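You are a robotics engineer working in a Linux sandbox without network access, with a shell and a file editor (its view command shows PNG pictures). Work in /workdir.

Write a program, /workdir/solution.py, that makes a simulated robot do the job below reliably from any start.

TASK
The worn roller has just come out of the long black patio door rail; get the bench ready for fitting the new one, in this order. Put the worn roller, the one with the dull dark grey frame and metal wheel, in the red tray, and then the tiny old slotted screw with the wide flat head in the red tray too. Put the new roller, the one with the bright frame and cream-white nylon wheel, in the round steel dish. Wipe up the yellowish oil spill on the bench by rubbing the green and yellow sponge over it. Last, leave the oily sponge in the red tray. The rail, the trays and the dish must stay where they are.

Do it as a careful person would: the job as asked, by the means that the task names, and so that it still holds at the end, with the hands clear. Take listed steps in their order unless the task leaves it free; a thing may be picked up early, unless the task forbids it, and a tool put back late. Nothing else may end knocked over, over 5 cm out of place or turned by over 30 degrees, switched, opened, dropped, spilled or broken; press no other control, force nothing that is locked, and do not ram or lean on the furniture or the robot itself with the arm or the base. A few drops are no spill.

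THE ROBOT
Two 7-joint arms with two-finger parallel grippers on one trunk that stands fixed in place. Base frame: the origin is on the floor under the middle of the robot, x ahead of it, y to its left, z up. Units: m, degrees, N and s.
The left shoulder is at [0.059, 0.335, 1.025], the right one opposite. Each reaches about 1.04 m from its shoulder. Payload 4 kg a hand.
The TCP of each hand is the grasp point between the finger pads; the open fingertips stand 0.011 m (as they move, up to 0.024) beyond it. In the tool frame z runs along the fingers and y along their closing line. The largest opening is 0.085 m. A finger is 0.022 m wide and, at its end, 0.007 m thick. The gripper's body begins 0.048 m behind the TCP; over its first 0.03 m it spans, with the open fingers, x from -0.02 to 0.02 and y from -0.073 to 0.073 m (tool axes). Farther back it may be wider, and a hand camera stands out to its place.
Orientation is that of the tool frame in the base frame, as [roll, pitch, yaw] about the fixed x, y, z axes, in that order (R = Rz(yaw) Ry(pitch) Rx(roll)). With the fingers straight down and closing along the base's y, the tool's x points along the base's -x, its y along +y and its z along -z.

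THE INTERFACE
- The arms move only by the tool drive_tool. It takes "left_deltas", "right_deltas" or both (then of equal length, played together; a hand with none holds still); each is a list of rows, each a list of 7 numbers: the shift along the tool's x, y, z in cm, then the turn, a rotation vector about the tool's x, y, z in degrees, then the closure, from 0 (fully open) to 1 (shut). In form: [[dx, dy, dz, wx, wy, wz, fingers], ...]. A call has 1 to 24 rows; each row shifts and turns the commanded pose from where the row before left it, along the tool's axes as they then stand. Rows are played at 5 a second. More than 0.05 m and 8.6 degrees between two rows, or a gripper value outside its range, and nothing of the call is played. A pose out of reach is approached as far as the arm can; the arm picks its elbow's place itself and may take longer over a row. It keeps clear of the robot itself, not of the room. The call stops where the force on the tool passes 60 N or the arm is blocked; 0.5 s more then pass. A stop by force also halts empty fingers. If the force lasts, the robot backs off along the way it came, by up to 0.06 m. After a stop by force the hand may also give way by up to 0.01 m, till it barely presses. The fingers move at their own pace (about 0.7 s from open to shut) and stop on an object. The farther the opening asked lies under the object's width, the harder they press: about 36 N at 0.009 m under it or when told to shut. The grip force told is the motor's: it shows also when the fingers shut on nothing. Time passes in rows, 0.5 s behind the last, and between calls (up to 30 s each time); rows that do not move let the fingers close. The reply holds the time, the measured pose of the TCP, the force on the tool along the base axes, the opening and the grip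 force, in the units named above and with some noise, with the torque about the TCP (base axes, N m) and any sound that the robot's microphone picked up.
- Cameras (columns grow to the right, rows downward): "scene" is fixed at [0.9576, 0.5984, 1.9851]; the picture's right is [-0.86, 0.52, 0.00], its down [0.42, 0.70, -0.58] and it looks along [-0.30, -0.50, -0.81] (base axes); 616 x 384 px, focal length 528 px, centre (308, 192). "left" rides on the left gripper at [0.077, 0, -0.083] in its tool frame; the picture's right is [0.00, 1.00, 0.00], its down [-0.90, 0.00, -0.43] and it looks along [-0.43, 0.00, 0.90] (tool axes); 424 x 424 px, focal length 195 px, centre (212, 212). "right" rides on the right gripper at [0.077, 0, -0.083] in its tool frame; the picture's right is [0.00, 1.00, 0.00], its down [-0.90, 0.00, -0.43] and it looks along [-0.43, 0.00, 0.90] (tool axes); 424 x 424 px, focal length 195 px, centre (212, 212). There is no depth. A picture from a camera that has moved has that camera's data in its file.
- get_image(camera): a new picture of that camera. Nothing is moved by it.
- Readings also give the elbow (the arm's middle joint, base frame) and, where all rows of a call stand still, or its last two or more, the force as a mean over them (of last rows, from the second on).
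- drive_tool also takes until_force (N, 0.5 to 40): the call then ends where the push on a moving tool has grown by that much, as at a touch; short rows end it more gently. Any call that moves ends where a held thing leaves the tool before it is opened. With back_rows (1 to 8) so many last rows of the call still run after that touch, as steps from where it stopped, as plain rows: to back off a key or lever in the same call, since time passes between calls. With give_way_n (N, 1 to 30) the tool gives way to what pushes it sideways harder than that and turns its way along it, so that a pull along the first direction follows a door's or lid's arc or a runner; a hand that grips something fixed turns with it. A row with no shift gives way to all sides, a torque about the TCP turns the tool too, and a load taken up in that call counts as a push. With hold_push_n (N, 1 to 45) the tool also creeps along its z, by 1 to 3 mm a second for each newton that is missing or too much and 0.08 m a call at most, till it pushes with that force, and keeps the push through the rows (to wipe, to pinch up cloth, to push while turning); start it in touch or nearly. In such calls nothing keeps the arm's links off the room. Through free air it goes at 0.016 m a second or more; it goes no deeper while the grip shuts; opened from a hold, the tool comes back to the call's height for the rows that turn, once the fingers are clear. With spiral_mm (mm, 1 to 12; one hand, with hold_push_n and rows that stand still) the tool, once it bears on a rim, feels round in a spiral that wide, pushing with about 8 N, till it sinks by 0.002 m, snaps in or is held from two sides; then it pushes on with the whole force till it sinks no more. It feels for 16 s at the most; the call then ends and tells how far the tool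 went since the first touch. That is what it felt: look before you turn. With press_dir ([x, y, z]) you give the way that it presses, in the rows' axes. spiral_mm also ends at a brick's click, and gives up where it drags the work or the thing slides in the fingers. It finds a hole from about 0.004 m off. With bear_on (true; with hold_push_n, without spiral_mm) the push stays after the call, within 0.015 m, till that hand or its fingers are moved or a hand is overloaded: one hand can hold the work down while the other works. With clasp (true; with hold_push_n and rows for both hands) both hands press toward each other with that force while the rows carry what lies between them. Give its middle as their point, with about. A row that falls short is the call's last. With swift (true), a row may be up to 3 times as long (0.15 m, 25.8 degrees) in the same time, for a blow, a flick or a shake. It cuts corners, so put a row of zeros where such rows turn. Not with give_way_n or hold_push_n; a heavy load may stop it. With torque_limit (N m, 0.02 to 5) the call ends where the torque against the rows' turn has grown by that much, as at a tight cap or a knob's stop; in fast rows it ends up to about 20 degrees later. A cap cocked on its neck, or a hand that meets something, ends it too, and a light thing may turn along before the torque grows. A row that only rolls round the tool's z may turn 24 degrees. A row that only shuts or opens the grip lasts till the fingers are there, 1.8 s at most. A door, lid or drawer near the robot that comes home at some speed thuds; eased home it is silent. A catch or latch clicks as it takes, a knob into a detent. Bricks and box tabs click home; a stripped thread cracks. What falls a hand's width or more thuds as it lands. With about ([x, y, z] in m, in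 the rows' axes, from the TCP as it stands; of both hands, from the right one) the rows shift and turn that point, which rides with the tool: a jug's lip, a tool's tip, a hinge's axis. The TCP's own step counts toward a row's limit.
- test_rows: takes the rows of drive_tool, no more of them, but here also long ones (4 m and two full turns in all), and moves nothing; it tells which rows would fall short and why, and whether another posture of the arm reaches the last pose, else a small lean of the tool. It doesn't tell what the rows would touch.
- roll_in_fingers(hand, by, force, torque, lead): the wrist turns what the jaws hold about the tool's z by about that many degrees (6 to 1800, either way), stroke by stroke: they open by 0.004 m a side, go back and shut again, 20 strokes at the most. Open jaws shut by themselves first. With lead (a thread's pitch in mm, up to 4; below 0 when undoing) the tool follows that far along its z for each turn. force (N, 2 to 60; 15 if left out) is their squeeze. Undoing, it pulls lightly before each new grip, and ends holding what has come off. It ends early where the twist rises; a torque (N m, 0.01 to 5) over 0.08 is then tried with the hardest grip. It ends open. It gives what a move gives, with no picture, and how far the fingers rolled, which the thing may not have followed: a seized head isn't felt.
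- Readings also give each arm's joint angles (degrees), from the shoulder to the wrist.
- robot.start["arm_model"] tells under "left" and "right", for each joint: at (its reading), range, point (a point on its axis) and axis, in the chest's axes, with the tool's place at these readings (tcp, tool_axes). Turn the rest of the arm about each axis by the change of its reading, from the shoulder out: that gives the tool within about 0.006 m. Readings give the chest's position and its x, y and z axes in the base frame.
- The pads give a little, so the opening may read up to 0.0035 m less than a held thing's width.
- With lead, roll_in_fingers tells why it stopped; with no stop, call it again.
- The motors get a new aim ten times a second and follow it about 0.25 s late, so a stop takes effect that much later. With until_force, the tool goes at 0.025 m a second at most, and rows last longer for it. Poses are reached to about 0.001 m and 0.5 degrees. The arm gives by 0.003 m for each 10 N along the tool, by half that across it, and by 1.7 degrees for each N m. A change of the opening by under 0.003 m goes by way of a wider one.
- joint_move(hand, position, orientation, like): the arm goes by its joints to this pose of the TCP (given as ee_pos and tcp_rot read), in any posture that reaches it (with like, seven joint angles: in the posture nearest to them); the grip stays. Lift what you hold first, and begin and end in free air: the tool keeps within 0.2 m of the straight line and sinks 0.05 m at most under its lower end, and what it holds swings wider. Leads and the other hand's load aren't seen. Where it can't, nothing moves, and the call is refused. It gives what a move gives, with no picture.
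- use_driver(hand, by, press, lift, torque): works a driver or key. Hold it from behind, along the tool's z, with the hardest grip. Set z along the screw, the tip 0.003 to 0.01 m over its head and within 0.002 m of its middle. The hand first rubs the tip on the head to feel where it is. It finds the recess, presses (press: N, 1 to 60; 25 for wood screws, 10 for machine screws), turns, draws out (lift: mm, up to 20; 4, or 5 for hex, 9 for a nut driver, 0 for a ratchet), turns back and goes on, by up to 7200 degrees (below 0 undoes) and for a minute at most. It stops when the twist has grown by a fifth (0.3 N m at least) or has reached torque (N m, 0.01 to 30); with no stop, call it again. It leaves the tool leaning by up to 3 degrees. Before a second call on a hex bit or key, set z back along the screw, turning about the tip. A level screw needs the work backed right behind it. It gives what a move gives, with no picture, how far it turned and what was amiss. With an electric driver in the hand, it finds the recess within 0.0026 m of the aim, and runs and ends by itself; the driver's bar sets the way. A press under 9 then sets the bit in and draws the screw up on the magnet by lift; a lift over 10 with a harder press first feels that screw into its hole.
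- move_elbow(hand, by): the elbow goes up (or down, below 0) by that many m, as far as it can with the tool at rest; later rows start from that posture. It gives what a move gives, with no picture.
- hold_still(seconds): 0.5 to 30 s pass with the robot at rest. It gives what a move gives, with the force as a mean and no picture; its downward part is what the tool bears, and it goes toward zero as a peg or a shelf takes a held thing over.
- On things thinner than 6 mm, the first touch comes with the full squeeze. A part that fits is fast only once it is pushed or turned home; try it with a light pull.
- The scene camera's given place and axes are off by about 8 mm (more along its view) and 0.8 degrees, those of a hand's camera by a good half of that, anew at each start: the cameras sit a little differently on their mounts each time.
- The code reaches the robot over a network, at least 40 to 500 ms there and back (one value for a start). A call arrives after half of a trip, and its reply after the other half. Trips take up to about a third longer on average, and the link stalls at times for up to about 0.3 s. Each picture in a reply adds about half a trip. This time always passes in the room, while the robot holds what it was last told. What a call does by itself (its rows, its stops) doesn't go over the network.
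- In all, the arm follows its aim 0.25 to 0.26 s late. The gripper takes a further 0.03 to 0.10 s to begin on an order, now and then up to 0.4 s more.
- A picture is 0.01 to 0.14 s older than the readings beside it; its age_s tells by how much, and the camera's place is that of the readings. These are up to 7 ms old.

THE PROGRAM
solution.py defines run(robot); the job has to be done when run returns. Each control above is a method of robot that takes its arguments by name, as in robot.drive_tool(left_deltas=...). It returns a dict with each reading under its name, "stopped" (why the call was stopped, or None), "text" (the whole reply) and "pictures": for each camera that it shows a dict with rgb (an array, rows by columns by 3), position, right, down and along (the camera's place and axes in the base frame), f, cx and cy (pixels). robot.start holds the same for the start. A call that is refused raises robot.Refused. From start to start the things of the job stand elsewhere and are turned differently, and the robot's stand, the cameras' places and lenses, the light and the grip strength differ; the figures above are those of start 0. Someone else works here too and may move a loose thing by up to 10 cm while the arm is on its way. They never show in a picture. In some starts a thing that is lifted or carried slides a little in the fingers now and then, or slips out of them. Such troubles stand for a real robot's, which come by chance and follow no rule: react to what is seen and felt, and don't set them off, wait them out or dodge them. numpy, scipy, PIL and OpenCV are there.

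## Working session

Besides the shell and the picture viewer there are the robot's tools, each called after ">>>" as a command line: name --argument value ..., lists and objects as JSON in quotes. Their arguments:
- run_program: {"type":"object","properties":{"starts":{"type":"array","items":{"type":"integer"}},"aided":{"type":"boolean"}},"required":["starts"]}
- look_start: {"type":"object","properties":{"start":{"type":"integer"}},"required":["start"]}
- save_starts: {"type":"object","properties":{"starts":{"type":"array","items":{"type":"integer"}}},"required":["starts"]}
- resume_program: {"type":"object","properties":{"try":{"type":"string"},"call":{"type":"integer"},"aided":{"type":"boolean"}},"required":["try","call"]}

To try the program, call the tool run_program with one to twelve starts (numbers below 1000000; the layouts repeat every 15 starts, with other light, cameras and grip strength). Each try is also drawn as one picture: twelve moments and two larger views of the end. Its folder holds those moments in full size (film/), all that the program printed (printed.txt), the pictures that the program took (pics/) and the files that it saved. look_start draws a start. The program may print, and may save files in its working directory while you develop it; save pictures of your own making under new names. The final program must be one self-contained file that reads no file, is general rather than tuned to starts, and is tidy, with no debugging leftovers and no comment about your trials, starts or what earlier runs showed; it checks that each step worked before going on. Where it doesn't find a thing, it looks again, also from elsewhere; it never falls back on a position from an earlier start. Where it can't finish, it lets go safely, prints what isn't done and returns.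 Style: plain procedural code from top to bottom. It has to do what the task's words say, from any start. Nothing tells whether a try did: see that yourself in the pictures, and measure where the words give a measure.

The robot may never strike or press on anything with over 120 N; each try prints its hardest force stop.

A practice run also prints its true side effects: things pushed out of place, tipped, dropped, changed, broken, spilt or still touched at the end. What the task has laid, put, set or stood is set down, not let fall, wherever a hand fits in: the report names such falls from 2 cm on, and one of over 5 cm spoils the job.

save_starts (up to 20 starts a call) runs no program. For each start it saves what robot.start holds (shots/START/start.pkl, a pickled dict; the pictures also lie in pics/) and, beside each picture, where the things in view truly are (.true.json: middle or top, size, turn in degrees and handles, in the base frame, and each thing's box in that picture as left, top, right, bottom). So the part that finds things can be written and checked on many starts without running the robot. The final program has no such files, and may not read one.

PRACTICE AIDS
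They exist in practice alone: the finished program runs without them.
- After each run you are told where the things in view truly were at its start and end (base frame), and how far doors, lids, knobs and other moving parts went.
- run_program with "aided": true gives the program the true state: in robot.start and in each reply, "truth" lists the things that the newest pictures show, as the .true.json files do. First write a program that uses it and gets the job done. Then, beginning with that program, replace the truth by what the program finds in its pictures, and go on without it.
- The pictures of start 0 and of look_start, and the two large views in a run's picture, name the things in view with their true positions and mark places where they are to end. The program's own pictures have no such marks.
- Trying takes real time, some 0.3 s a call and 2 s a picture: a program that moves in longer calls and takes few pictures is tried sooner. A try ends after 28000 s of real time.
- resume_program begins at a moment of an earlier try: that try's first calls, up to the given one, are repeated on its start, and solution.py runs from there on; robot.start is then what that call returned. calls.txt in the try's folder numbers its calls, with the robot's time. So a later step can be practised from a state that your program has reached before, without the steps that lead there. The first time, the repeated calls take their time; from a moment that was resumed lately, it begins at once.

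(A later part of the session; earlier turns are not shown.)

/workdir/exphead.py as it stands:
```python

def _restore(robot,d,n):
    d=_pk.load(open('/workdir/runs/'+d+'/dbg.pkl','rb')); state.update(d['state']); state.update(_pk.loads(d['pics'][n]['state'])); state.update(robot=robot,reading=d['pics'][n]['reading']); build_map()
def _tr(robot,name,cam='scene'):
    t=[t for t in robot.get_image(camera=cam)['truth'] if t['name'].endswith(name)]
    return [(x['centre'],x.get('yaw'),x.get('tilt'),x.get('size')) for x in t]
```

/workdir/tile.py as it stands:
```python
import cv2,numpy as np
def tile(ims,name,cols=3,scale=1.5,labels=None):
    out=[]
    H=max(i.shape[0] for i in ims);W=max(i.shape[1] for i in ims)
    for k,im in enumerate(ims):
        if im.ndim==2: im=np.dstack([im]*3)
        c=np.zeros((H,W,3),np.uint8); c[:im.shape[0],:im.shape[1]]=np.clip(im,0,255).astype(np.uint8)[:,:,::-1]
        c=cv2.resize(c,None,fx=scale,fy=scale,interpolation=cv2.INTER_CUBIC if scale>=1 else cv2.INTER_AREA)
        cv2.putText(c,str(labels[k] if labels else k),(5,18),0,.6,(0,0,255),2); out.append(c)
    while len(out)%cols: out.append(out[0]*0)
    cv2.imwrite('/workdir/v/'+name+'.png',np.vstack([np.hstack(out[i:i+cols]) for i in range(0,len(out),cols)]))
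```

View /workdir/runs/046_start440400/film.png

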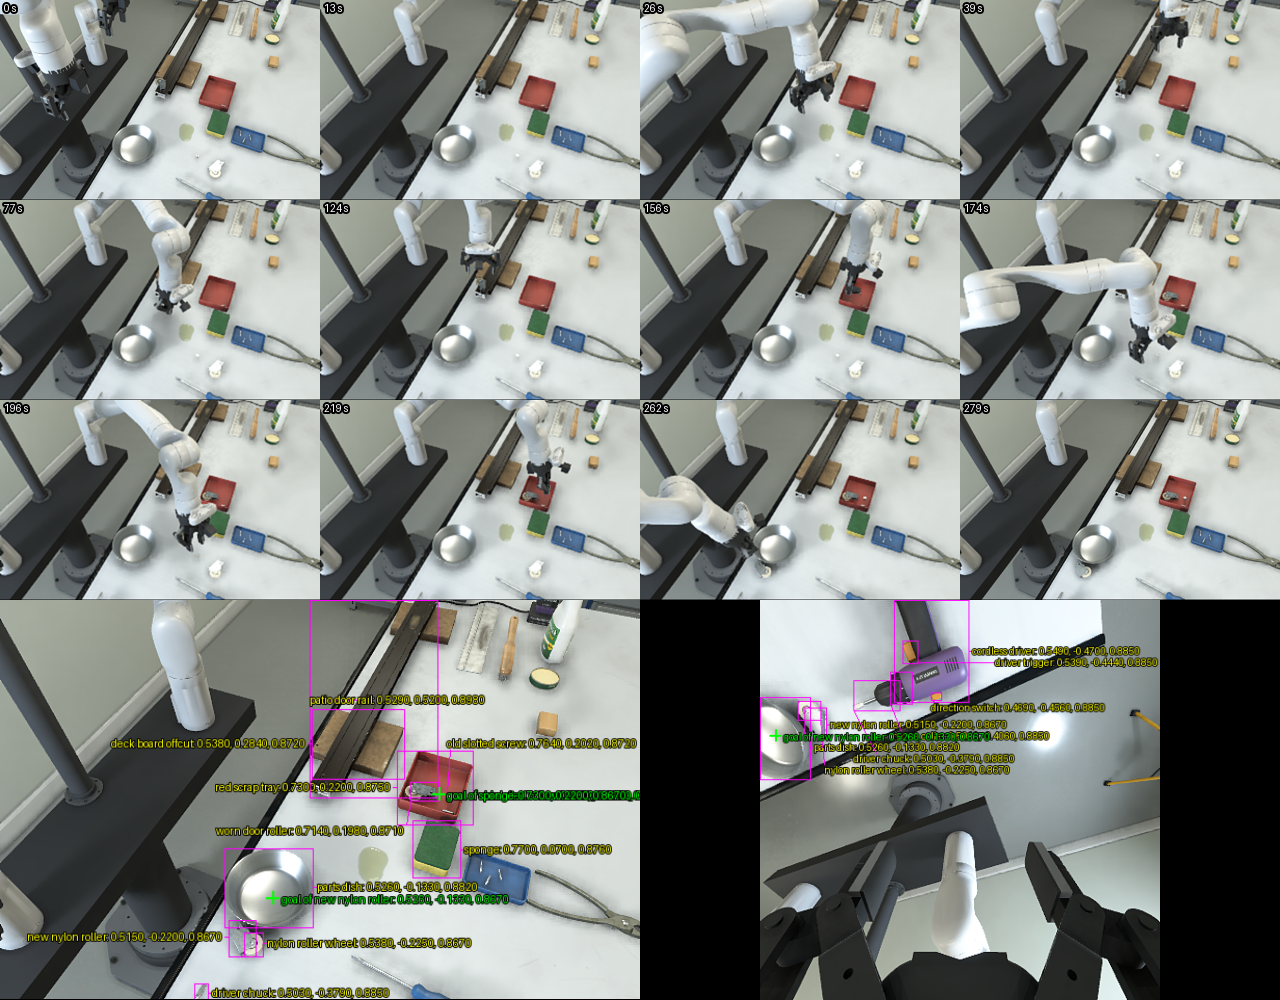

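```bash
cd /workdir; cat src/3_map.py src/4_motion.py src/5_plan.py
```

```text
# ---------------------------------------------------------------- the map of what is in the way

def map_grid():
    return level_grid(state["centre"], MAP_HALF, MAP_CELL, state["bench"])


def map_cells(points):
    cells = np.round((points[..., :2] - state["centre"][:2] + MAP_HALF) / MAP_CELL)
    return np.clip(cells, 0, round(2 * MAP_HALF / MAP_CELL)).astype(np.int32)


def map_mask(points, margin=0.0):
    """The map's cells under the convex hull of the points."""
    mask = np.zeros((round(2 * MAP_HALF / MAP_CELL) + 1,) * 2, np.uint8)
    cv2.fillConvexPoly(mask, cv2.convexHull(map_cells(points)), 1)
    return cv2.dilate(mask, disc(margin / MAP_CELL)) > 0


def map_clutter(views):
    """The height of all that stands on the bench and is not one of the known things."""
    grid, places = map_grid(), state["places"]
    clear_views = without_things(views)
    height = np.zeros(grid.shape[:2], np.float32)
    for z in np.arange(0.003, 0.054, 0.005):
        other, count = share(clear_views, "other", grid + np.float32(z * UP))
        height[(other > (0.4 if z < 0.01 else 0.75)) & (count > 1)] = z + 0.003
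    for name in set(places) - {"rail"}:
        height[map_mask(skins(name, places[name])[0], 0.02 if name == "board" else 0.008)] = 0
    height[map_mask(placed(places["rail"], rectangle(0.11, 0.09) + [0.04, 0]))] = 0
    height[~on_bench(grid, 0.012)] = 0
    for patch in patches(height > 0, grid, 1):
        if np.ptp(patch, axis=0).max() < 0.02:
            height[map_mask(patch)] = 0
    height[map_mask(state["spill"], 0.006)] = 0.001
    return height


def clear_clutter(name, place):
    """A thing that was moved during the first look round was taken for clutter at its new place."""
    state["clutter"][map_mask(skins(name, place)[0], SHAPES[name]["top"] / 2) & (state["clutter"] > 0.001)] = 0


def build_map(*left_out):
    """Works out, layer by layer, how far each cell is from the nearest obstacle."""
    grid, places = map_grid(), state["places"]
    height = state["clutter"].copy()
    for name in set(places) - {"rail", *left_out}:
        x, y, _ = np.moveaxis(local(places[name], grid), -1, 0)
        if name == "red tray":
            inset = np.minimum(TRAY_SIZE[0] / 2 - abs(x), TRAY_SIZE[1] / 2 - abs(y))
            height = np.maximum(height, np.interp(inset, [-0.001, 0.004], [0.03, 0.03], left=0, right=FLOOR))
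        elif name == "dish":
            radius = np.hypot(x, y)
            height = np.maximum(height, np.interp(radius, [0.048, 0.069, 0.077], [FLOOR, 0.043, 0.043], right=0))
        else:
            for skin in skins(name, places[name]):
                height = np.maximum(height, map_mask(skin) * (skin[:, 2].max() - state["bench"]))
    for skin in scrap_skins():
        height[map_mask(skin, 0.002)] = SCRAP_HEIGHT
    height = np.maximum(height, LIP * ~on_bench(grid, 0.0))
    under_rail = np.any([map_mask(skin) for skin in skins("rail", places["rail"])], axis=0)
    layers = [np.zeros(height.shape, np.float32)]
    for z in np.arange(MAP_LAYERS) * MAP_CELL:
        solid = (height > z + 1e-4) | (under_rail & (RAIL_GAP - 0.003 < z < RAIL_TOP - 1e-4))
        layers.append(np.minimum(cv2.distanceTransform((~solid).astype(np.uint8), cv2.DIST_L2, 5), 100) * MAP_CELL)
    state["map"] = np.array(layers + [layers[0] + 0.2])


def room(points):
    """The least level distance from a cloud of points (or from each of several) to an obstacle."""
    if state["map"] is None:
        return np.where(points[..., 2].min(-1) > state["bench"] + 0.1, 0.2, 0.0)
    cells = map_cells(points)
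    layers = np.clip((points[..., 2] - state["bench"]) // MAP_CELL + 1, 0, MAP_LAYERS + 1).astype(int)
    return state["map"][layers, cells[..., 1], cells[..., 0]].min(-1, initial=0.2)


def posed(cloud, pose):
    return pose[:3] + cloud @ tool_axes(pose).T


def low_part(points):
    return points[points[:, 2] < state["bench"] + MAP_LAYERS * MAP_CELL]


# ---------------------------------------------------------------- moving the hands

def shoulder(hand):
    chest, axes = np.array(state["reading"]["chest position"]), np.array(state["reading"]["chest axes"])
    return chest + np.array([0.059, 0.335 * side_of(hand), 0]) @ axes


def side_of(hand):
    return 1 if hand == "left" else -1


def outward(hand, point):
    return bearing(point[:2] - shoulder(hand)[:2])


def nearest_hand(point):
    return min(HANDS, key=lambda hand: apart(shoulder(hand), point))


def pose_of(hand):
    axes = axes_of(hand)
    return np.r_[state["reading"][hand + "_ee_pos"], wrap(bearing(axes[:, 1]) + 90), bearing([-axes[2, 2], axes[2, 0]])]


def axes_of(hand):
    return Rotation.from_euler("xyz", state["reading"][hand + "_tcp_rot"], degrees=True).as_matrix()


def width_of(hand):
    return float(np.clip(state["reading"][hand + "_width"], 0, WIDE_OPEN))


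def load_of(hand):
    held = state["held"]
    return held["cloud"] if held and held["hand"] == hand else np.zeros((0, 3))


def grips_something(hand, name):
    return width_of(hand) > GRIPS[name]["least"] and state["reading"][hand + "_grasp_force"] > 1.2


def wrist_offset(hand, pose):
    return pose[:3] - TOOL_LENGTH * tool_axes(pose)[:, 2] - shoulder(hand)


def reachable(hand, pose):
    """Whether the arm, with its elbow up, can take this pose."""
    wrist = wrist_offset(hand, pose)
    span = np.linalg.norm(wrist)
    if not 0.3 < span < LONGEST_SPAN or abs(wrap(pose[3] - bearing(wrist))) > 158:
        return False
    ahead = wrist / span
    above = (UP - ahead * ahead[2]) / np.sqrt(1 - ahead[2] ** 2)
    droop = np.arccos((span ** 2 + FOREARM ** 2 - UPPER_ARM ** 2) / (2 * span * FOREARM))
    bend = np.degrees(np.arccos((ahead * np.cos(droop) - above * np.sin(droop)) @ tool_axes(pose)[:, 2]))
    return bend < 110


def within_reach(hand, pose):
    """The pose, drawn toward the shoulder as far as the arm's length demands."""
    wrist = wrist_offset(hand, pose)
    allowed = np.sqrt(max(LONGEST_SPAN ** 2 - wrist[2] ** 2, 0.01))
    return shifted(pose, wrist * [1, 1, 0] * min(0.0, allowed / np.hypot(*wrist[:2]) - 1))


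def steps_between(hand, start, goal, step):
    """Poses from the start to the goal; the wrist turns the way that keeps it from its stops."""
    first, last = (outward(hand, pose) for pose in (start, goal))
    change = goal - start
    change[3] = wrap(last - first) + wrap(goal[3] - last) - wrap(start[3] - first)
    count = int(max(np.linalg.norm(change[:3]) / step, np.hypot(*change[3:]) / 7.5)) + 1
    return [within_reach(hand, start + change * k / count) for k in range(1, count + 1)]


def drive(hand, poses, **options):
    """Takes the hand through the poses, one a row. Returns whether a touch or a block ended that early."""
    position, axes, rows = pose_of(hand)[:3], axes_of(hand), []
    for pose in poses:
        turn = Rotation.from_matrix(axes.T @ tool_axes(pose)).as_rotvec(degrees=True)
        shift = (pose[:3] - position) @ axes
        parts = int(max(np.linalg.norm(shift) / 0.049, np.linalg.norm(turn) / 8.5)) + 1
        rows += [np.r_[shift * 100, turn] / parts] * parts
        position, axes = pose[:3], tool_axes(pose)
    return any(play(hand, rows[k:k + 24], **options) for k in range(0, len(rows), 24))


def play(hand, rows, **options):
    closure = 1 - state["opening"][hand] / WIDE_OPEN
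    deltas = [[*map(float, row), float(closure)] for row in rows]
    state["reading"] = state["robot"].drive_tool(**{hand + "_deltas": deltas}, **options)
    held = state["held"]
    if held and held["hand"] == hand and not grips_something(hand, held["name"]):
        raise Slipped
    return state["reading"]["stopped"] is not None


def set_opening(hand, width, rows=1):
    """Opens or closes the fingers; the more rows, the more gently."""
    width = float(np.clip(width, 0, WIDE_OPEN))
    if width == state["opening"][hand]:
        return
    widths = [*np.linspace(width_of(hand), width, rows + 1)[1:], width, width]
    state["opening"][hand] = width
    state["reading"] = state["robot"].drive_tool(
        **{hand + "_deltas": [[0.0] * 6 + [float(1 - w / WIDE_OPEN)] for w in widths]})


def go(hand, goal, step=0.015, **options):
    return drive(hand, steps_between(hand, pose_of(hand), goal, step), **options)


def press(hand, poses, force):
    """Takes the hand through the poses while it bears down with this force."""
    return drive(hand, poses, hold_push_n=force, press_dir=(-UP @ axes_of(hand)).tolist())


def settle(hand, goal):
    """Takes out what the last move has left of the way to the goal."""
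    for _ in range(2):
        if np.linalg.norm(pose_of(hand)[:3] - within_reach(hand, goal)[:3]) > 0.0012:
            go(hand, goal, 0.005, until_force=6)


def hand_cloud(hand):
    return np.vstack([hand_points(round(width_of(hand), 2)), hand_points(state["opening"][hand]), load_of(hand)])


def travel(hand, goal):
    """Takes the hand to the goal, no higher over the things between than is safe."""
    if state["working"] not in (None, hand):
        park(state["working"])
    state["working"] = hand
    goal, cloud = within_reach(hand, goal), hand_cloud(hand)
    for _ in range(3):
        start = pose_of(hand)
        for cruise in min(start[2], goal[2]) + np.arange(0, 0.25, 0.01):
            first, last = (within_reach(hand, shifted(pose, UP * max(0, cruise - pose[2]))) for pose in (start, goal))
            route = [first] + steps_between(hand, first, last, 0.015)
            if all(room(posed(cloud, pose) - 0.015 * UP) > 0.015 for pose in route):
                break
        poses = steps_between(hand, start, first, 0.02) + [first] if first[2] > start[2] else []
        poses += steps_between(hand, first, last, 0.03 if len(load_of(hand)) else 0.04) + [last]
        poses += steps_between(hand, last, goal, 0.02) + [goal] if last[2] > goal[2] else []
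        drive(hand, poses)
        miss = pose_of(hand) - goal
        if np.linalg.norm(miss[:3]) < 0.008 and max(abs(wrap(miss[3:]))) < 3:
            return True
    return False


def park(hand):
    point = shoulder(hand) + [0.30, 0.12 * side_of(hand), 0.14]
    travel(hand, np.r_[point, outward(hand, point), 0])
    state["working"] = None


def look(hand):
    picture = state["robot"].get_image(camera=hand)["pictures"][hand]
    return make_view(hand, picture, width_of(hand), load_of(hand))


def look_from(hand, eye, turn, best_pitch=15):
    """A picture downward from this point, or from as near to it as the hand's camera gets."""
    for back in np.arange(0, 0.8, 0.02):
        point = eye + (shoulder(hand) - eye) * [back, back, 0]
        for pitch in [*range(best_pitch, 50, 5), *range(best_pitch, -1, -5)]:
            pose = np.r_[point, outward(hand, point) + turn, pitch]
            pose = shifted(pose, -tool_axes(pose) @ CAMERA_AT)
            if reachable(hand, pose):
                travel(hand, pose)
                if not len(load_of(hand)):
                    set_opening(hand, WIDE_OPEN)
                return look(hand)
    return look(hand)


# ---------------------------------------------------------------- planning grips and where to set things down

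def pad_pose(point, heading, pitch, width, depth):
    """The pose that has the pads' middle at the point and their lowest corner this far under it."""
    slope = np.tan(np.radians(max(pitch, 0.01)))
    front = min(depth / slope, 0.022 * np.hypot(1, slope) - depth * slope)
    corner = point - spin(heading) @ [(front - depth * slope) / 2, 0, depth]
    pose = np.r_[corner, heading, pitch]
    return shifted(pose, -tool_axes(pose) @ [-0.011, 0, finger_reach(width)])


def strain(hand, pose):
    """A cost for leaning, twisting and stretching."""
    stretch = ramp(np.linalg.norm(wrist_offset(hand, pose)), LONGEST_SPAN - 0.035, LONGEST_SPAN)
    return 0.5 * pose[4] + abs(wrap(pose[3] - outward(hand, pose))) ** 2 / 900 + 14 * stretch


def tightness(gap):
    return 80 * (1 - ramp(gap, 0.0, 0.012)) ** 3


def possible_grips(name, place, offsets=(0,)):
    """All clear ways to grip the thing, this far off the pads' middle, the cheapest first."""
    grip = GRIPS[name]
    if name == "screw":
        headings, pitches = state["places"]["rail"]["yaw"] + np.arange(0, 360, 15), range(0, 63, 10)
    else:
        headings, pitches = place["yaw"] + np.array([0, 180]), range(0, 63, 4)
    point = placed(place, grip["at"], grip["height"])[0]
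    grips = []
    for hand, heading, pitch, offset in product(HANDS, headings, pitches, offsets):
        pose = pad_pose(point + spin(heading) @ [offset, 0, 0], heading, pitch, grip["width"], grip["depth"])
        if not reachable(hand, pose):
            continue
        shut_gap = room(posed(hand_points(grip["width"]), pose))
        effort = strain(hand, pose) + (abs(wrap(heading - pose_of(hand)[3])) / 20 if state["working"] == hand else 8)
        options = []
        for slack, way in product((0.028, 0.018, 0.01), (-tool_axes(pose)[:, 2], UP)):
            opening = min(grip["width"] + slack, WIDE_OPEN)
            track = np.vstack([np.outer([0, 0.01, 0.02, 0.035, HOVER], way), way * HOVER + 0.025 * UP])
            gap = min(shut_gap, room(low_part(posed(hand_points(opening), pose)) + track[:, None]).min())
            if gap > 0.003:
                options.append(dict(hand=hand, pose=pose, opening=opening, way=way,
                                    cost=effort + tightness(gap) + 800 * (0.028 - slack)))
        grips += sorted(options, key=lambda option: option["cost"])[:1]
    return sorted(grips, key=lambda option: option["cost"])


def holding(name, hand, pose):
    """What is known of the thing once this hand has gripped it in this pose."""
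    place, axes = state["places"][name], tool_axes(pose)
    return dict(name=name, hand=hand, pitch=pose[4], turn=place["yaw"] - pose[3], side=place["side"],
                foot=(place["at"] - pose[:3]) @ axes, cloud=(np.vstack(skins(name, place)) - pose[:3]) @ axes)


def carrying_pose(held, point, goal, yaw, dip=0.0):
    """The pose that has this point of the held thing at the goal, with the thing's x turned and dipping so."""
    pose = np.r_[0, 0, 0, yaw - held["turn"], held["pitch"]]
    in_tool = held["foot"] + spin(yaw) @ point @ tool_axes(pose)
    pose[4] -= dip * np.cos(np.radians(held["turn"]))
    return shifted(pose, goal - tool_axes(pose) @ in_tool)


def landing_spots(name, target, load):
    """Points where the middle of the load may come to lie, and a cost for each."""
    if target == "bench":
        spots = level_grid(state["centre"], 0.3, 0.025, state["bench"]).reshape(-1, 3).astype(float)
        spots = spots[on_bench(spots, 0.12) & (np.linalg.norm(spots - state["spill"].mean(0), axis=1) > 0.1)]
        far = np.min([np.linalg.norm(spots[:, :2] - shoulder(hand)[:2], axis=1) for hand in HANDS], axis=0)
        cost = 400 * np.maximum(far - 0.66, 0) + 60 * np.linalg.norm(spots - state["centre"], axis=1)
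        for other in set(GRIPS) & set(state["places"]) - {name, "screwdriver"}:
            cost += 400 * np.maximum(0.15 - np.linalg.norm(spots - state["places"][other]["at"], axis=1), 0)
        return spots, cost
    place = state["places"][target]
    if target == "dish":
        offsets = level_grid([0, 0], 0.015, 0.005, 0).reshape(-1, 3)[:, :2]
        return placed(place, offsets, FLOOR), 600 * np.linalg.norm(offsets, axis=1)
    # The small things go to the end of the tray that holds scrap already; the other end is kept for the sponge.
    corner = np.where(sum(piece.sum(0) for piece in state["scrap"]) < 0, -1, 1)
    half = np.ptp((load @ spin(place["yaw"]))[:, :2], axis=0) / 2
    offsets = level_grid([0, 0], 0.06, 0.002, 0).reshape(-1, 3)[:, :2]
    offsets = offsets[(abs(offsets) < TRAY_SIZE / 2 - half).all(1)]
    along, across = (offsets * corner).T
    if name == "sponge":
        cost = 300 * (along + 0.04) + 300 * abs(across)
    else:
        cost = 5000 * np.maximum(0.012 + half[0] - along, 0) + 700 * abs(across - (0.036 if name == "screw" else -0.02))
    return placed(place, offsets, FLOOR), cost


def room_round(cloud, origins):
    """The cloud's distance from the nearest obstacle at each of these origins, which are on one level."""
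    return room(low_part(cloud + origins[0]) - origins[0] + origins[:, None])


def plan_landing(held, target):
    """The cheapest clear pose in which the held thing rests level in the target, and its cost."""
    hand, grip = held["hand"], GRIPS[held["name"]]
    if target == "home":
        pose = carrying_pose(held, np.zeros(3), state["home"]["at"], state["home"]["yaw"])
        return (pose, strain(hand, pose)) if apart(pose, within_reach(hand, pose)) < 0.01 else (None, np.inf)
    best, best_cost = None, np.inf
    for heading in state["places"]["red tray"]["yaw"] + np.arange(0, 360, 15):
        turned = np.r_[0, 0, 0, heading, held["pitch"]]
        load = posed(held["cloud"], turned)
        spots, costs = landing_spots(held["name"], target, load)
        if held["name"] == "screwdriver":
            costs = costs + abs(wrap(heading + held["turn"] - state["home"]["yaw"]))
        origins = spots - np.r_[(load.min(0) + load.max(0))[:2] / 2, load[:, 2].min()]
        origins, costs = origins[np.argsort(costs)[:500]], np.sort(costs)[:500]
        if not any(reachable(hand, shifted(turned, origin)) for origin in origins[::20]):
            continue
        released, shut, squeezing = (posed(hand_points(width), turned)
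                                     for width in (grip["release"], grip["width"], grip["width"] - 0.005))
        gaps = room_round(np.vstack([released, load + 0.002 * UP]), origins) - (0.012 if target == "bench" else 0)
        least_gaps = room_round(np.vstack([shut, squeezing, load + 0.014 * UP]) + 0.004 * UP, origins)
        if (held["name"], target) == ("sponge", "red tray"):        # it is soft, and may lie over the roller's edge
            costs = np.where(least_gaps > 0.001, costs + (tightness(gaps) + tightness(least_gaps)) / 2, np.inf)
        else:
            costs = np.where(np.minimum(gaps, least_gaps) > 0.001, costs + tightness(gaps), np.inf)
        for k in np.argsort(costs)[:60]:
            pose = shifted(turned, origins[k])
            if costs[k] < best_cost and reachable(hand, pose) and reachable(hand, shifted(pose, 0.035 * UP)):
                cost = costs[k] + strain(hand, shifted(pose, 0.035 * UP))
                if cost < best_cost:
                    best, best_cost = pose, cost
    return best, best_cost


def plan_sweep(held):
    """Poses that slip the screwdriver's tip under the rail next to the board and sweep it out past the end."""
    hand, rail = held["hand"], state["places"]["rail"]
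    fingers = hand_points(GRIPS["screwdriver"]["width"])
    inner, clear = RAIL_OVERHANG - 0.013, RAIL_WIDTH / 2 + 0.015
    poses, gaps = [], []
    for depth in SWEEP_DEPTHS:
        outer = -0.044 + depth / 3
        stations = [[inner, clear], [inner, -depth], [outer, -depth], [outer + 0.012, -depth], [outer + 0.012, clear]]
        stroke = [carrying_pose(held, [SHAFT_LENGTH, 0, 0.0135], tip, rail["yaw"] - 86, 9.5)
                  for tip in placed(rail, stations, 0.005)]
        gaps += [room(posed(fingers, pose)) for pose in stroke]
        gaps += [room(posed(held["cloud"], pose) + 0.003 * UP) for pose in stroke[2:]]
        poses += stroke
    if all(reachable(hand, pose) for pose in poses) and min(gaps) > 0.003:
        return poses, max(strain(hand, pose) for pose in poses)
    return None, np.inf


def plan_rub(held):
    """Poses that take the held sponge to and fro over the oil, coming from its end."""
    hand = held["hand"]
    fingers = np.vstack([hand_points(GRIPS["sponge"]["squeeze"]), held["cloud"]])
    (x, y), size, yaw = cv2.minAreaRect(state["oil"][:, :2].astype(np.float32))
    strokes = np.array([[1.3, 0], [-1, 0], [-1, 1], [1, 1], [1, -1], [-1, -1], [-1, 0], [1, 0], [-1, 0], [0, 0]])
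    best, best_cost = None, np.inf
    for scale, end, heading in product((1, 0.7, 0.4), (0, 180), range(0, 360, 15)):
        area = dict(at=np.array([x, y, state["bench"]]), yaw=yaw + 90 * (size[1] > size[0]) + end, side=1)
        corners = placed(area, strokes * scale * [max(size) / 2 + 0.012, min(size) / 3])
        poses = [carrying_pose(held, np.zeros(3), corner, heading) for corner in corners]
        if all(reachable(hand, pose) for pose in poses):
            gap = min(room(posed(fingers, pose) + 0.003 * UP) for pose in poses)
            cost = max(strain(hand, pose) for pose in poses) + 3 * tightness(gap - 0.005) - 60 * scale
            if cost < best_cost:
                best, best_cost = poses, cost
    return best


def errand_cost(held, target):
    """What it costs to do with the held thing what is to be done at the target."""
    if target == "rail":
        return plan_sweep(held)[1]
    if target == "oil":
        return plan_landing(held, "red tray")[1] if plan_rub(held) else np.inf
    return plan_landing(held, target)[1]


def plan_grip(name, target):
    """The best grip with which the thing gets to the target, else one that brings it to a handier spot."""
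    build_map(name)
    grips = possible_grips(name, state["places"][name])
    if name == "screw" and not grips:
        grips = possible_grips(name, state["places"][name], (-0.0065, 0.0065))
    for goal in (target, "bench"):
        best, best_cost, tried = None, np.inf, set()
        for grip in grips:
            kind = grip["hand"], grip["pose"][4], 0 if name == "screw" else grip["pose"][3]
            if kind in tried or grip["cost"] + 0.5 * grip["pose"][4] > best_cost:
                continue
            tried.add(kind)
            cost = grip["cost"] + errand_cost(holding(name, grip["hand"], grip["pose"]), goal)
            if cost < best_cost:
                best, best_cost = dict(grip, goal=goal), cost
        if best:
            return best
    return None


def pressing_track(name, place, shift, turn):
    """Poses in which the fingertips, pressing on the thing's top, shift and turn it by so much."""
    top, opening = placed(place, GRIPS[name]["handle"], SHAPES[name]["top"])[0], GRIPS[name]["spread"]
    for pitch, offset, hand in product(range(0, 63, 6), (0, -15, 15, -30, 30), HANDS):
        heading = outward(hand, top) + offset
        first = pad_pose(top, heading, pitch, opening, 0.0005)
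        last = pad_pose(top + shift, heading + turn, pitch, opening, 0.0005)
        if reachable(hand, first) and reachable(hand, last):
            track = [first] + steps_between(hand, first, last, 0.007)
            if all(room(posed(hand_points(opening), pose) - 0.004 * UP) > 0.004 for pose in track):
                return hand, track
    return None


def plan_drag(name):
    """A short slide over the bench after which the thing can be gripped well: the hand and its poses."""
    build_map(name)
    place = state["places"][name]
    slides = [(length, turn, spin(way) @ [length, 0, 0]) for length in (0, 0.03, 0.06, 0.1, 0.15)
              for way in range(0, 360 if length else 1, 20) for turn in (0, -25, 25, -45, 45)]
    bound_for = state["places"]["dish" if name == "new roller" else "red tray"]["at"]
    needed = min(0.008, room(skins(name, place)[0] + 0.001 * UP))
    best, best_cost = None, np.inf
    for length, turn, shift in slides:
        effort = 250 * length + 0.1 * abs(turn)
        stages = [dict(place, at=place["at"] + part * shift, yaw=place["yaw"] + part * turn)
                  for part in np.linspace(0.2, 1, 9)]
        if (effort + 15 > best_cost or not effort or not on_bench(stages[-1]["at"], 0.06)
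                or min(room(skins(name, stage)[0] + 0.001 * UP) for stage in stages) < max(needed, 0.002)):
            continue
        pressing = pressing_track(name, place, shift, turn)
        if pressing:
            far = 300 + 1000 * apart(stages[-1]["at"], shoulder(nearest_hand(place["at"])))
            cost = effort + min([far] + [grip["cost"] + 15 * (grip["hand"] != nearest_hand(bound_for))
                                         for grip in possible_grips(name, stages[-1])])
            if cost < best_cost:
                best, best_cost = pressing, cost
    return best
```

```bash
cd /workdir; cat src/6_look.py
```

```text
# ---------------------------------------------------------------- getting to know the bench

def find_work_area():
    """The middle of the work and the way the bench faces, roughly, from the fixed camera."""
    ahead = np.array([0.65, 0.0, state["bench"]])
    state.update(centre=ahead, facing=0.0)
    view = make_view("scene", state["robot"].get_image(camera="scene")["pictures"]["scene"])
    for tray in outline_places("red tray", [view], ahead, 0.85, state["bench"]):
        spills = [patch.mean(0) for patch in oil_patches([view], tray["at"], 0.4, 0.001)]
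        state["centre"] = min(spills, key=lambda point: apart(point, tray["at"]), default=(tray["at"] + ahead) / 2)
        toward = bearing(state["centre"])
        state["facing"] = toward + (tray["yaw"] - toward + 45) % 90 - 45


def survey(height):
    """Pictures of the whole work area by both hands."""
    views = []
    for hand in HANDS:
        side = side_of(hand)
        for ahead, aside, turn, pitch in SURVEY:
            eye = state["centre"] + spin(state["facing"]) @ [ahead, side * aside - 0.01, height]
            views.append(look_from(hand, eye, side * turn, pitch))
    return views


def guess_bench_height(views):
    """The bench height at which the views agree best on the red tray's rim."""
    grid = level_grid(state["centre"], SEARCH_RADIUS, 0.005, state["bench"])
    for patch in patches(share(views, "red", grid)[0] > 0.6, grid, 100)[:1]:
        fits = [fit for rise in np.arange(-0.06, 0.061, 0.005)
                for fit in outline_places("red tray", views, patch.mean(0), 0.06, state["bench"] + rise)]
        if fits:
            return max(fits, key=lambda fit: fit["score"])["at"][2]
    return state["bench"]


def find_things(views):
    """Notes where everything is. Returns the names of what the views do not show."""
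    state["centre"][2] = state["bench"]
    centre, places = state["centre"], state["places"]
    fixtures = {name: next((place for place in outline_places(name, views, centre, SEARCH_RADIUS, state["bench"])
                            if place["score"] > SHAPES[name]["least"]), None) for name in ("red tray", "dish")}
    fixtures["rail"] = find_rail(views)
    if not all(fixtures.values()):
        return [name for name, place in fixtures.items() if not place]
    places.clear()
    places.update(fixtures)
    places["board"] = dict(places["rail"], at=placed(places["rail"], [RAIL_OVERHANG + 0.075, -0.009])[0])
    state["scrap"] = [local(places["red tray"], lump)[:, :2] for lump in lumps_in_tray(views)]
    for name in ("blue tray", "sponge", "screwdriver", "new roller", "worn roller"):
        place = spot(name, views, centre, SEARCH_RADIUS)
        if place:
            places[name] = place
    missing = [name for name in ("sponge", "new roller", "worn roller") if name not in places]
    spills = oil_patches(without_things(views), centre, 0.25, 0.0006)
    if not spills:
        return missing + ["oil spill"]
    state["spill"] = min(spills, key=lambda patch: apart(patch.mean(0), centre))
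    state["clutter"] = map_clutter(views)
    state["specks"] = lone_specks(views, centre, SEARCH_RADIUS)
    build_map()
    return missing


def feel_bench(views):
    """The bench's height, by touching it where it is bare."""
    hand, grid = state["working"], map_grid()
    bare = cv2.GaussianBlur(abs(edge_field(views, "light", grid + np.float32(0.01 * UP), MAP_CELL)), (0, 0), 1.5) < 0.15
    space = np.minimum(state["map"][1], cv2.distanceTransform(bare.astype(np.uint8), cv2.DIST_L2, 5) * MAP_CELL)
    for _, point in state["specks"]:
        space = np.minimum(space, np.linalg.norm(grid - point, axis=-1) - 0.02)
    space[(np.linalg.norm(grid - shoulder(hand), axis=-1) > 0.68) | ~on_bench(grid, 0.08)] = 0
    worth = np.minimum(space, 0.06) - 0.02 * np.linalg.norm(grid - state["centre"], axis=-1)
    point = grid.reshape(-1, 3)[worth.argmax()] + finger_reach(0) * UP
    touch = np.r_[point, outward(hand, point), 0]
    state["opening"][hand] = 0.0
    travel(hand, shifted(touch, 0.02 * UP))
    if not go(hand, shifted(touch, -0.025 * UP), 0.0025, until_force=4):
        raise GiveUp("the bench is not where it was seen")
    height = pose_of(hand)[2] - finger_reach(0)
    go(hand, shifted(touch, 0.07 * UP), 0.03)
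    return height


def get_to_know_bench():
    for hand in HANDS:
        park(hand)
    find_work_area()
    views = [make_view(hand, state["robot"].start["pictures"][hand]) for hand in HANDS]
    for height in (0.27, 0.34, 0.23):
        views += survey(height)
        for _ in range(2):
            state["mount"] = {}
            state["mount"] = calibrate([make_view(view["camera"], view["picture"]) for view in views])
            views = [make_view(view["camera"], view["picture"]) for view in views]
            before, state["bench"] = state["bench"], guess_bench_height(views[2:])
            if abs(before - state["bench"]) < 0.012:
                break
        missing = find_things(views[2:])
        if state["map"] is not None:
            state["bench"] = feel_bench(views[2:])
            missing = find_things(views[2:])
            for name in set(missing) & set(GRIPS):
                place = look_closer(name, views[2:])
                if place:
                    state["places"][name] = place
                    clear_clutter(name, place)
                    missing.remove(name)
        if not missing:
            return
    raise GiveUp("not found: " + ", ".join(missing))


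def note_place(name, place):
    """Notes that the thing, with all that lies in it, has been moved to this place."""
    places = state["places"]
    known = places[name]
    if name == "red tray":
        place = dict(place, yaw=known["yaw"] + wrap(2 * (place["yaw"] - known["yaw"])) / 2)
    for other in [other for other in GRIPS if other in places and container_at(places[other]["at"]) == name]:
        *offset, height = local(known, places[other]["at"])
        places[other] = dict(places[other], at=placed(place, offset, height)[0],
                             yaw=places[other]["yaw"] + place["yaw"] - known["yaw"])
    places[name] = place
    clear_clutter(name, place)


def watchful_look(hand, *left_out):
    """A picture, in which the things round about are checked too, as somebody may have moved one."""
    view = look(hand)
    for name in SHAPES:
        known = state["places"].get(name)
        if name in ("screw", *left_out) or not known or apart(known["at"], view["eye"]) > 0.3:
            continue
        sure = SHAPES[name]["least"] + 0.08
        seen = spot(name, [view], known["at"], 0.008)
        if not seen or seen["score"] < sure:
            seen = spot(name, [view], known["at"], 0.12)
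        slant = apart(known["at"], view["eye"]) / (view["eye"][2] - state["bench"])
        if seen and seen["score"] > sure and apart(seen["at"], known["at"]) > 0.005 + 0.016 * slant:
            note_place(name, seen)
    return view


def look_round(point, height, turns):
    """Pictures of this point from several sides."""
    hand = state["working"]
    if not state["held"] and (hand is None or apart(shoulder(hand), point) > 0.75):
        hand = nearest_hand(point)
    build_map()
    views = []
    for turn in turns:
        offset = spin(outward(hand, point) + turn) @ [0.3 * height, 0, height]
        views.append(look_from(hand, np.r_[point[:2], state["bench"]] + offset, turn / 2))
    return views


def look_closer(name, views):
    """Takes a close look at the likeliest place of a thing that the views do not show for sure."""
    guess = spot(name, views, state["centre"], SEARCH_RADIUS, 0.07)
    if not guess:
        return None
    close_views = look_round(guess["at"], 0.18 + guess["at"][2] - state["bench"], (-30, 30))
    return spot(name, close_views, guess["at"], 0.05)


def search(name, centre):
    """Finds a thing anew that is not where it was last seen: first round about, then all over the bench."""
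    views = look_round(centre, 0.24, (-80, 80))
    place = spot(name, views, centre, 0.19)
    for height in (0.27, 0.22):
        if not place:
            views += survey(height)
            place = (spot(name, views, centre, 0.19) or spot(name, views, state["centre"], SEARCH_RADIUS)
                     or look_closer(name, views))
    if not place and name != "screw":               # views do not agree on a thing that lies askew
        glimpses = [spot(name, [view], view["eye"], 0.19) for view in views]
        place = max(filter(None, glimpses), key=lambda glimpse: glimpse["score"], default=None)
    if place:
        clear_clutter(name, place)
        return place
    if name == "screw":
        return sweep_under_rail()
    raise GiveUp(f"the {name} is nowhere to be seen")


def look_before(name, hand, pose, opening=WIDE_OPEN):
    """A picture of the thing from this pose, with the fingers out of the way if there is room."""
    build_map()
    state["opening"][hand] = WIDE_OPEN if room(posed(hand_points(WIDE_OPEN), pose)) > 0.005 else opening
    travel(hand, pose)
    return watchful_look(hand, name)


def seen_again(name, views):
    """Brings the thing's place up to date. Returns whether it still is where it was."""
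    place = state["places"][name]
    pixel = project(views[-1], place["at"][None, None] + 0.012 * UP)
    if name == "screw" and not sight(without_things(views[-1:], name, container_at(place["at"]))[0], pixel, 1):
        return True
    seen = spot(name, views[-1:], place["at"], 0.015)
    if seen and len(views) > 1 and apart(seen["at"], place["at"]) < 0.004:
        seen = spot(name, views, seen["at"], 0.008) or seen
    state["places"][name] = seen or search(name, place["at"])
    return bool(seen)


def identify_screw(candidates):
    """Looks closely at these specks, and round them, till it sees the screw. Returns its place, or None."""
    fallen = None
    for _, point in candidates[:4]:
        place = spot("screw", look_round(point, 0.19, (-80, 80)), point, 0.12)
        if place and place["score"]:
            return place
        fallen = fallen or place
    return fallen
```

```bash
cd /workdir; cat src/7_task.py
```

```text
# ---------------------------------------------------------------- picking up and setting down

def lift(name, hand, way_in):
    """Lifts what the fingers hold, unless it proves too heavy to be the thing. Returns whether it did."""
    gripped = pose_of(hand)
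    state["held"] = holding(name, hand, gripped)
    place = state["places"].pop(name)
    cloud = posed(hand_cloud(hand), gripped) + 0.003 * UP
    way = max((UP, (UP + way_in) / 2, way_in),
              key=lambda way: min(0.008, *(room(cloud + part * HOVER * way) for part in (0.25, 0.5, 0.75, 1))))
    go(hand, shifted(gripped, 0.003 * UP + 0.015 * way), 0.006)
    if np.linalg.norm(state["robot"].hold_still(seconds=1.0)[hand + "_wrist_force"]) < HEAVIEST:
        go(hand, shifted(gripped, 0.003 * UP + HOVER * way), 0.01)
        return True
    state["held"], state["places"][name] = None, place
    go(hand, gripped, 0.004, until_force=8)
    return False


def close_on(name, grip):
    """Goes in from the hovering pose, grips and lifts. Returns whether the thing is held."""
    hand, pose, way, wanted = grip["hand"], grip["pose"], grip["way"], GRIPS[name]
    set_opening(hand, grip["opening"])
    if not travel(hand, shifted(pose, HOVER * way)):
        return False
    bumped = go(hand, shifted(pose, 0.02 * way), 0.005, until_force=5)
    if not bumped:
        settle(hand, shifted(pose, 0.02 * way))
        bumped = go(hand, pose, 0.004, until_force=4)
    if bumped and np.linalg.norm(pose_of(hand)[:3] - pose[:3]) < 0.004:
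        bumped = go(hand, shifted(pose_of(hand), 0.004 * way))
    if not bumped:
        if name == "screw" and go(hand, shifted(pose, -0.008 * UP), 0.002, until_force=3):
            go(hand, shifted(pose_of(hand), (finger_reach(0) - finger_reach(grip["opening"]) + 0.0008) * UP))
        set_opening(hand, wanted["squeeze"], 4)
        if grips_something(hand, name) and width_of(hand) < wanted["width"] + 0.01 and lift(name, hand, way):
            return True
        set_opening(hand, grip["opening"])
    go(hand, shifted(pose, HOVER * way))
    return False


def drag(name, hand, track):
    """Slides the thing along the track, with the fingertips on its top."""
    place = state["places"][name]
    if not seen_again(name, [look_before(name, hand, shifted(track[0], 0.07 * UP))]):
        return
    set_opening(hand, GRIPS[name]["spread"])
    go(hand, shifted(track[0], 0.015 * UP))
    settle(hand, shifted(track[0], 0.015 * UP))
    go(hand, shifted(track[0], -0.008 * UP), 0.002, until_force=3)
    sunk = (pose_of(hand)[2] - track[0][2]) * UP
    press(hand, [shifted(pose, sunk) for pose in track[:1] * 2 + track], 4)
    go(hand, shifted(track[-1], 0.05 * UP))
    set_opening(hand, WIDE_OPEN)
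    expected = place["at"] + track[-1][:3] - track[0][:3]
    state["places"][name] = spot(name, [look(hand)], expected, 0.05) or search(name, expected)


def make_grippable(name):
    """Sweeps out, slides along or makes room round a thing that cannot be gripped as it lies."""
    places = state["places"]
    slide = "handle" in GRIPS[name] and plan_drag(name)
    if slide:
        drag(name, *slide)
    elif name == "screw" and abs(local(places["rail"], places[name]["at"])[1]) < RAIL_WIDTH:
        places[name] = sweep_under_rail()
    elif name != "sponge" and apart(places["sponge"]["at"], places[name]["at"]) < 0.13:
        deliver(pick_up("sponge", "bench"))
    else:
        raise GiveUp(f"the {name} is out of reach")


def pick_up(name, target):
    """Ends with the thing in a hand. Returns where that hand is to take it."""
    views = []
    for _ in range(30):
        grip = plan_grip(name, target)
        if not grip:
            views = []
            make_grippable(name)
        elif len(views) < 2 or (len(views) < 4 and grip["hand"] != state["working"]):
            lookout = shifted(grip["pose"], HOVER * grip["way"])
            if not views:
                lookout = shifted(lookout, 0.03 * UP - 0.035 * tool_axes(lookout)[:, 2])
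            views.append(look_before(name, grip["hand"], lookout, grip["opening"]))
            views = views if seen_again(name, views) else []
        elif close_on(name, grip):
            return grip["goal"]
        else:
            views = []
    raise GiveUp(f"the {name} could not be gripped")


def sponge_has_moved(views):
    """Whether these two views disagree on where the sponge's green top is."""
    foot = state["places"]["sponge"]["at"]
    grid = level_grid(foot, 0.1, 0.002, foot[2] + SHAPES["sponge"]["top"])
    in_both = share(views, "green", grid)[1] == 2
    first, second = (share([view], "green", grid)[0][in_both] > 0.5 for view in views)
    return (first & second).sum() < 0.92 * (first | second).sum()


def part_from_sponge(hand, pose):
    """The foam may catch on a pad, so the opened fingers dip before they rise, and wriggle if it still follows."""
    for twist in (0, 6, 6, 8, 8, 10, 10):
        go(hand, shifted(pose, -0.005 * UP), 0.004, until_force=3)
        if twist:
            drive(hand, [pose_of(hand) + [0, 0, 0, twist * way, 0] for way in (1, 1, -1, -1, 0)], until_force=4)
        lying = look(hand)
        go(hand, shifted(pose, 0.025 * UP), 0.008)
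        if not sponge_has_moved([lying, look(hand)]):
            return


def set_down(pose):
    """Lowers the held thing till it rests, lets go and draws back."""
    held = state["held"]
    hand, name = held["hand"], held["name"]
    travel(hand, shifted(pose, 0.045 * UP))
    settle(hand, shifted(pose, 0.045 * UP))
    if not go(hand, shifted(pose, 0.012 * UP), 0.005, until_force=4):
        go(hand, shifted(pose, -0.004 * UP), 0.002, until_force=3)
    here = pose_of(hand)
    if state["reading"][hand + "_wrist_force"][2] > 1.2:
        go(hand, shifted(here, 0.001 * UP))
    place = dict(at=posed(held["foot"], here), yaw=here[3] + held["turn"], side=held["side"], score=0.0)
    state["held"] = None
    set_opening(hand, GRIPS[name]["release"], 3)
    while state["reading"][hand + "_grasp_force"] > 0.5 and state["opening"][hand] < WIDE_OPEN:
        set_opening(hand, state["opening"][hand] + 0.004)
    state["places"][name] = place
    if name == "sponge":
        part_from_sponge(hand, here)
    go(hand, shifted(here, 0.06 * UP), 0.012)


def look_past_load(point):
    """A picture of the point, taken so that the held thing does not hide it."""
    hand = state["held"]["hand"]
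    pose = pose_of(hand)
    pose[2] += state["bench"] + 0.075 - posed(load_of(hand), pose)[:, 2].min()
    pose[3] = outward(hand, point) + np.clip(wrap(pose[3] - outward(hand, point)), -60, 60)
    eye = posed(CAMERA_AT, pose)
    ahead = (eye[2] - point[2]) * np.tan(np.radians(0.8 * pose[4]))
    travel(hand, shifted(pose, (point - eye - spin(pose[3]) @ [ahead, 0, 0]) * [1, 1, 0]))
    return watchful_look(hand)


def check_container(name):
    """Makes sure where the tray or the dish stands before the held thing goes into it."""
    view = look_past_load(state["places"][name]["at"] + 0.03 * UP)
    known = state["places"][name]["at"]
    seen = spot(name, [view], known, 0.012) or spot(name, look_round(known, 0.26, (-80, 0, 80)), known, 0.15)
    if seen and apart(seen["at"], known) > 0.0035:
        note_place(name, seen)


def deliver(target):
    """Sets the held thing down in the target or, if this grip does not allow that, at a handy spot of the bench."""
    build_map()
    if target in ("red tray", "dish"):
        check_container(target)
        build_map()
    for goal in (target, "bench"):
        pose = plan_landing(state["held"], goal)[0]
        if pose is not None:
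            return set_down(pose)
    raise GiveUp(f"there is no room for the {state['held']['name']}")


def look_after(name):
    """Looks where the thing lies that was just let go."""
    hand, left_at = state["working"], state["places"][name]["at"]
    set_opening(hand, WIDE_OPEN)
    state["places"][name] = spot(name, [watchful_look(hand, name)], left_at, 0.035) or search(name, left_at)


def lies_in(name, target):
    place = state["places"][name]
    if target == "home":
        return apart(place["at"], state["home"]["at"]) < 0.03 and abs(wrap(place["yaw"] - state["home"]["yaw"])) < 18
    return container_at(place["at"]) == target


def recover():
    """After a slip: lifts the empty hand clear and finds where the thing has gone."""
    held, state["held"] = state["held"], None
    hand, name = held["hand"], held["name"]
    print(f"The {name} slipped out of the fingers.")
    here = pose_of(hand)
    go(hand, shifted(here, 0.05 * UP))
    set_opening(hand, WIDE_OPEN)
    state["places"][name] = search(name, posed(held["foot"], here))


def move_to(name, target):
    for _ in range(7):
        try:
            deliver(target if state["held"] else pick_up(name, target))
            look_after(name)
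        except Slipped:
            recover()
        if lies_in(name, target):
            return
    raise GiveUp(f"the {name} did not get to its place")


# ---------------------------------------------------------------- the job

def sweep_under_rail():
    """Borrows the screwdriver to sweep out the gap under the rail, where no finger fits. Returns the screw's place."""
    if "screwdriver" not in state["places"] or state["sweeps"] == 3:
        raise GiveUp("the screw is nowhere to be seen or cannot be got at")
    state["sweeps"] += 1
    state.setdefault("home", state["places"]["screwdriver"])
    state["places"].pop("screw", None)
    for _ in range(3):
        try:
            goal = pick_up("screwdriver", "rail")
            build_map()
            hand, poses = state["held"]["hand"], plan_sweep(state["held"])[0]
            if goal == "rail" and poses:
                sweep(hand, poses)
                break
            deliver("bench")
        except Slipped:
            recover()
    move_to("screwdriver", "home")
    return search("screw", placed(state["places"]["rail"], [-0.06, 0])[0])


def sweep(hand, poses):
    """Feels for the bench with the screwdriver's tip, then takes the tip through the poses just above it."""
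    shaft, across, _ = spin(poses[0][3] + state["held"]["turn"]).T
    travel(hand, shifted(poses[0], 0.06 * UP))
    go(hand, shifted(poses[0], 0.015 * UP), 0.008)
    for rise in np.arange(0.011, 0, -0.0015):
        go(hand, shifted(poses[0], rise * UP))
        if np.dot(state["reading"][hand + "_wrist_torque"], across) < -0.11:
            break
    rise = (pose_of(hand)[2] + 0.0015 - poses[0][2]) * UP
    for pose in poses:
        if go(hand, shifted(pose, rise), 0.004, until_force=5):
            break
    here = pose_of(hand)
    go(hand, shifted(here, shaft * np.dot(poses[0][:3] - here[:3], shaft)), 0.004)
    go(hand, shifted(pose_of(hand), 0.06 * UP), 0.008)


def find_screw():
    state["places"]["screw"] = (identify_screw(state["specks"])
                                or identify_screw(lone_specks(survey(0.22), state["centre"], SEARCH_RADIUS))
                                or sweep_under_rail())


def rub(hand, poses):
    """Sets the held sponge on the bench and rubs it through the poses."""
    travel(hand, shifted(poses[0], 0.02 * UP))
    go(hand, shifted(poses[0], -0.008 * UP), 0.003, until_force=4)
    sunk = (pose_of(hand)[2] - poses[0][2]) * UP
    track = [pose for start, end in zip(poses, poses[1:]) for pose in steps_between(hand, start, end, 0.012)]
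    press(hand, [shifted(pose, sunk) for pose in track], 6)
    go(hand, shifted(pose_of(hand), 0.05 * UP))


def oil_left():
    """The points of the spill that still show oil."""
    spill = state["spill"]
    view = look_past_load(spill.mean(0))
    drops = oil_patches(without_things([view]), spill.mean(0), 0.08, 0.00002)
    drops = [drop for drop in drops if min(apart(drop.mean(0), point) for point in spill) < 0.012]
    return np.vstack(drops + [np.zeros((0, 3))])


def wipe_spill():
    state["oil"] = state["spill"]
    for _ in range(8):
        try:
            if not state["held"]:
                pick_up("sponge", "oil")
            build_map()
            poses = plan_rub(state["held"])
            if not poses:
                deliver("bench")
                continue
            rub(state["held"]["hand"], poses)
            state["oil"] = oil_left()
            if not len(state["oil"]):
                return
        except Slipped:
            recover()
    raise GiveUp("some oil will not come off")


def check_all():
    """A last look into the tray and the dish; what has come out meanwhile goes back in."""
    places = state["places"]
    for target, names in (("dish", ("new roller",)), ("red tray", ("worn roller", "screw", "sponge"))):
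        look_round(places[target]["at"], 0.26, (0,))
        view = watchful_look(state["working"])
        for name in names:
            known, may_be_hidden = places[name], name in ("worn roller", "screw")
            seen = spot(name, [view], known["at"], 0.06 if name == "screw" else 0.012)
            places[name] = seen or (known if may_be_hidden else search(name, known["at"]))
            if not lies_in(name, target):
                move_to(name, target)


def finish():
    """Sets down whatever is still held and takes the hands clear."""
    try:
        if state["held"]:
            deliver("home" if state["held"]["name"] == "screwdriver" else "bench")
    except (GiveUp, Slipped):
        state["held"] = None
    if state["working"]:
        park(state["working"])


def run(robot):
    state.clear()
    state.update(robot=robot, reading=robot.start, mount={}, bench=USUAL_BENCH_HEIGHT, places={}, map=None, held=None,
                 working=None, opening=dict.fromkeys(HANDS, WIDE_OPEN), scrap=[], sweeps=0)
    to_do = ["worn roller into the red tray", "screw into the red tray", "new roller into the dish",
             "wiping up the oil", "sponge into the red tray", "the last check"]
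    try:
        get_to_know_bench()
        move_to("worn roller", "red tray")
        to_do.pop(0)
        find_screw()
        move_to("screw", "red tray")
        to_do.pop(0)
        move_to("new roller", "dish")
        to_do.pop(0)
        wipe_spill()
        to_do.pop(0)
        move_to("sponge", "red tray")
        to_do.pop(0)
        check_all()
        print("The job is done.")
    except (GiveUp, robot.Refused) as reason:
        print(f"Stopped: {reason}. Not done: {'; '.join(to_do)}.")
    finish()
```

```bash
cd /workdir; cat build.sh; cat bexp.sh; head -c 2500 dbg.py; echo; tail -32 runs/046_start440400/calls.txt | cut -c1-220; ls runs/046_start440400/pics/*.png | tail -12
```

```text
cat src/*.py debug.py > solution.py; cat src/*.py > clean.py
cat src/*.py debug.py exphead.py exp.py > solution.py
import pickle,glob,sys,time
from clean import *
import clean
from tile import tile
np.set_printoptions(precision=4,suppress=True,linewidth=200)
def rundir(r): return sorted(glob.glob(f'/workdir/runs/{r}' if '_' in str(r) else f'/workdir/runs/*_start{r}'))[-1]
_C={}
def D(r):
    if r not in _C: _C.clear(); _C[r]=pickle.load(open(rundir(r)+'/dbg.pkl','rb'))
    return _C[r]
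def V(r,n,restore=True):
    d=D(r); p=d['pics'][n]
    if restore:
        state.update(d['state']); m=state['mount']; state.update(pickle.loads(p['state'])); state['mount']=m; state['reading']=p['reading']; state['map']=None
    return make_view(p['cam'],p,p.get('width',0.085),p.get('load',np.zeros((0,3))))
def show(r,ns,cols=4,scale=1,mask=False):
    ims=[]
    for n in ns:
        v=V(r,n); im=v['picture']['rgb'].copy()
        if mask: im[cv2.morphologyEx(v['free'],cv2.MORPH_GRADIENT,np.ones((2,2)))>0]=(0,255,0)
        ims.append(im)
    tile(ims,'o1',cols,scale,list(ns))
if __name__=='__main__':
    ns=[int(x) for x in sys.argv[2:]]; show(sys.argv[1],ns,min(4,len(ns)),1 if len(ns)<=8 else 0.8,True)
def allruns(first=16): return [r.split('/')[-1] for r in sorted(glob.glob('/workdir/runs/*_start*')) if int(r.split('/')[-1][:3])>=first and glob.glob(r+'/dbg.pkl') and 'guess_bench' in open(r+'/trace.txt').read()]
def truth(r,n,key):
    ps=D(r)['pics']
    for p in [ps[n]]+ps[:n][::-1]+ps[n:]:
        for t in p['truth'] or []:
            if key in t['name']: return np.array(t['centre'])
def pmap(f,xs):
    import multiprocessing as mp; cv2.setNumThreads(1)
    with mp.Pool(int(__import__('os').cpu_count() and len(__import__('os').sched_getaffinity(0)))) as P: return P.map(f,xs,1)

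75 217.8 s drive_tool
76 218.6 s drive_tool
77 219.5 s drive_tool
78 221.6 s drive_tool
79 223.9 s drive_tool
80 225.8 s drive_tool
81 227.6 s drive_tool
82 229.5 s drive_tool
83 229.6 s get_image
84 234.8 s drive_tool
85 238.8 s drive_tool
86 239.0 s get_image
87 241.5 s drive_tool
88 241.7 s get_image
89 244.3 s drive_tool
90 245.6 s drive_tool
91 247.6 s drive_tool
92 249.3 s drive_tool
93 251.5 s drive_tool
94 253.1 s drive_tool
95 254.8 s hold_still
96 256.3 s drive_tool
97 259.6 s drive_tool
98 259.7 s get_image
99 261.6 s drive_tool
100 263.0 s drive_tool
101 265.1 s drive_tool
102 268.3 s drive_tool
103 268.4 s get_image
104 272.0 s drive_tool
105 272.1 s get_image
106 279.2 s drive_tool
runs/046_start440400/pics/066_left.png
runs/046_start440400/pics/070_right.png
runs/046_start440400/pics/072_right.png
runs/046_start440400/pics/076_left.png
runs/046_start440400/pics/078_left.png
runs/046_start440400/pics/092_left.png
runs/046_start440400/pics/102_left.png
runs/046_start440400/pics/106_right.png
runs/046_start440400/pics/108_right.png
runs/046_start440400/pics/119_right.png
runs/046_start440400/pics/125_right.png
runs/046_start440400/pics/127_right.png
```

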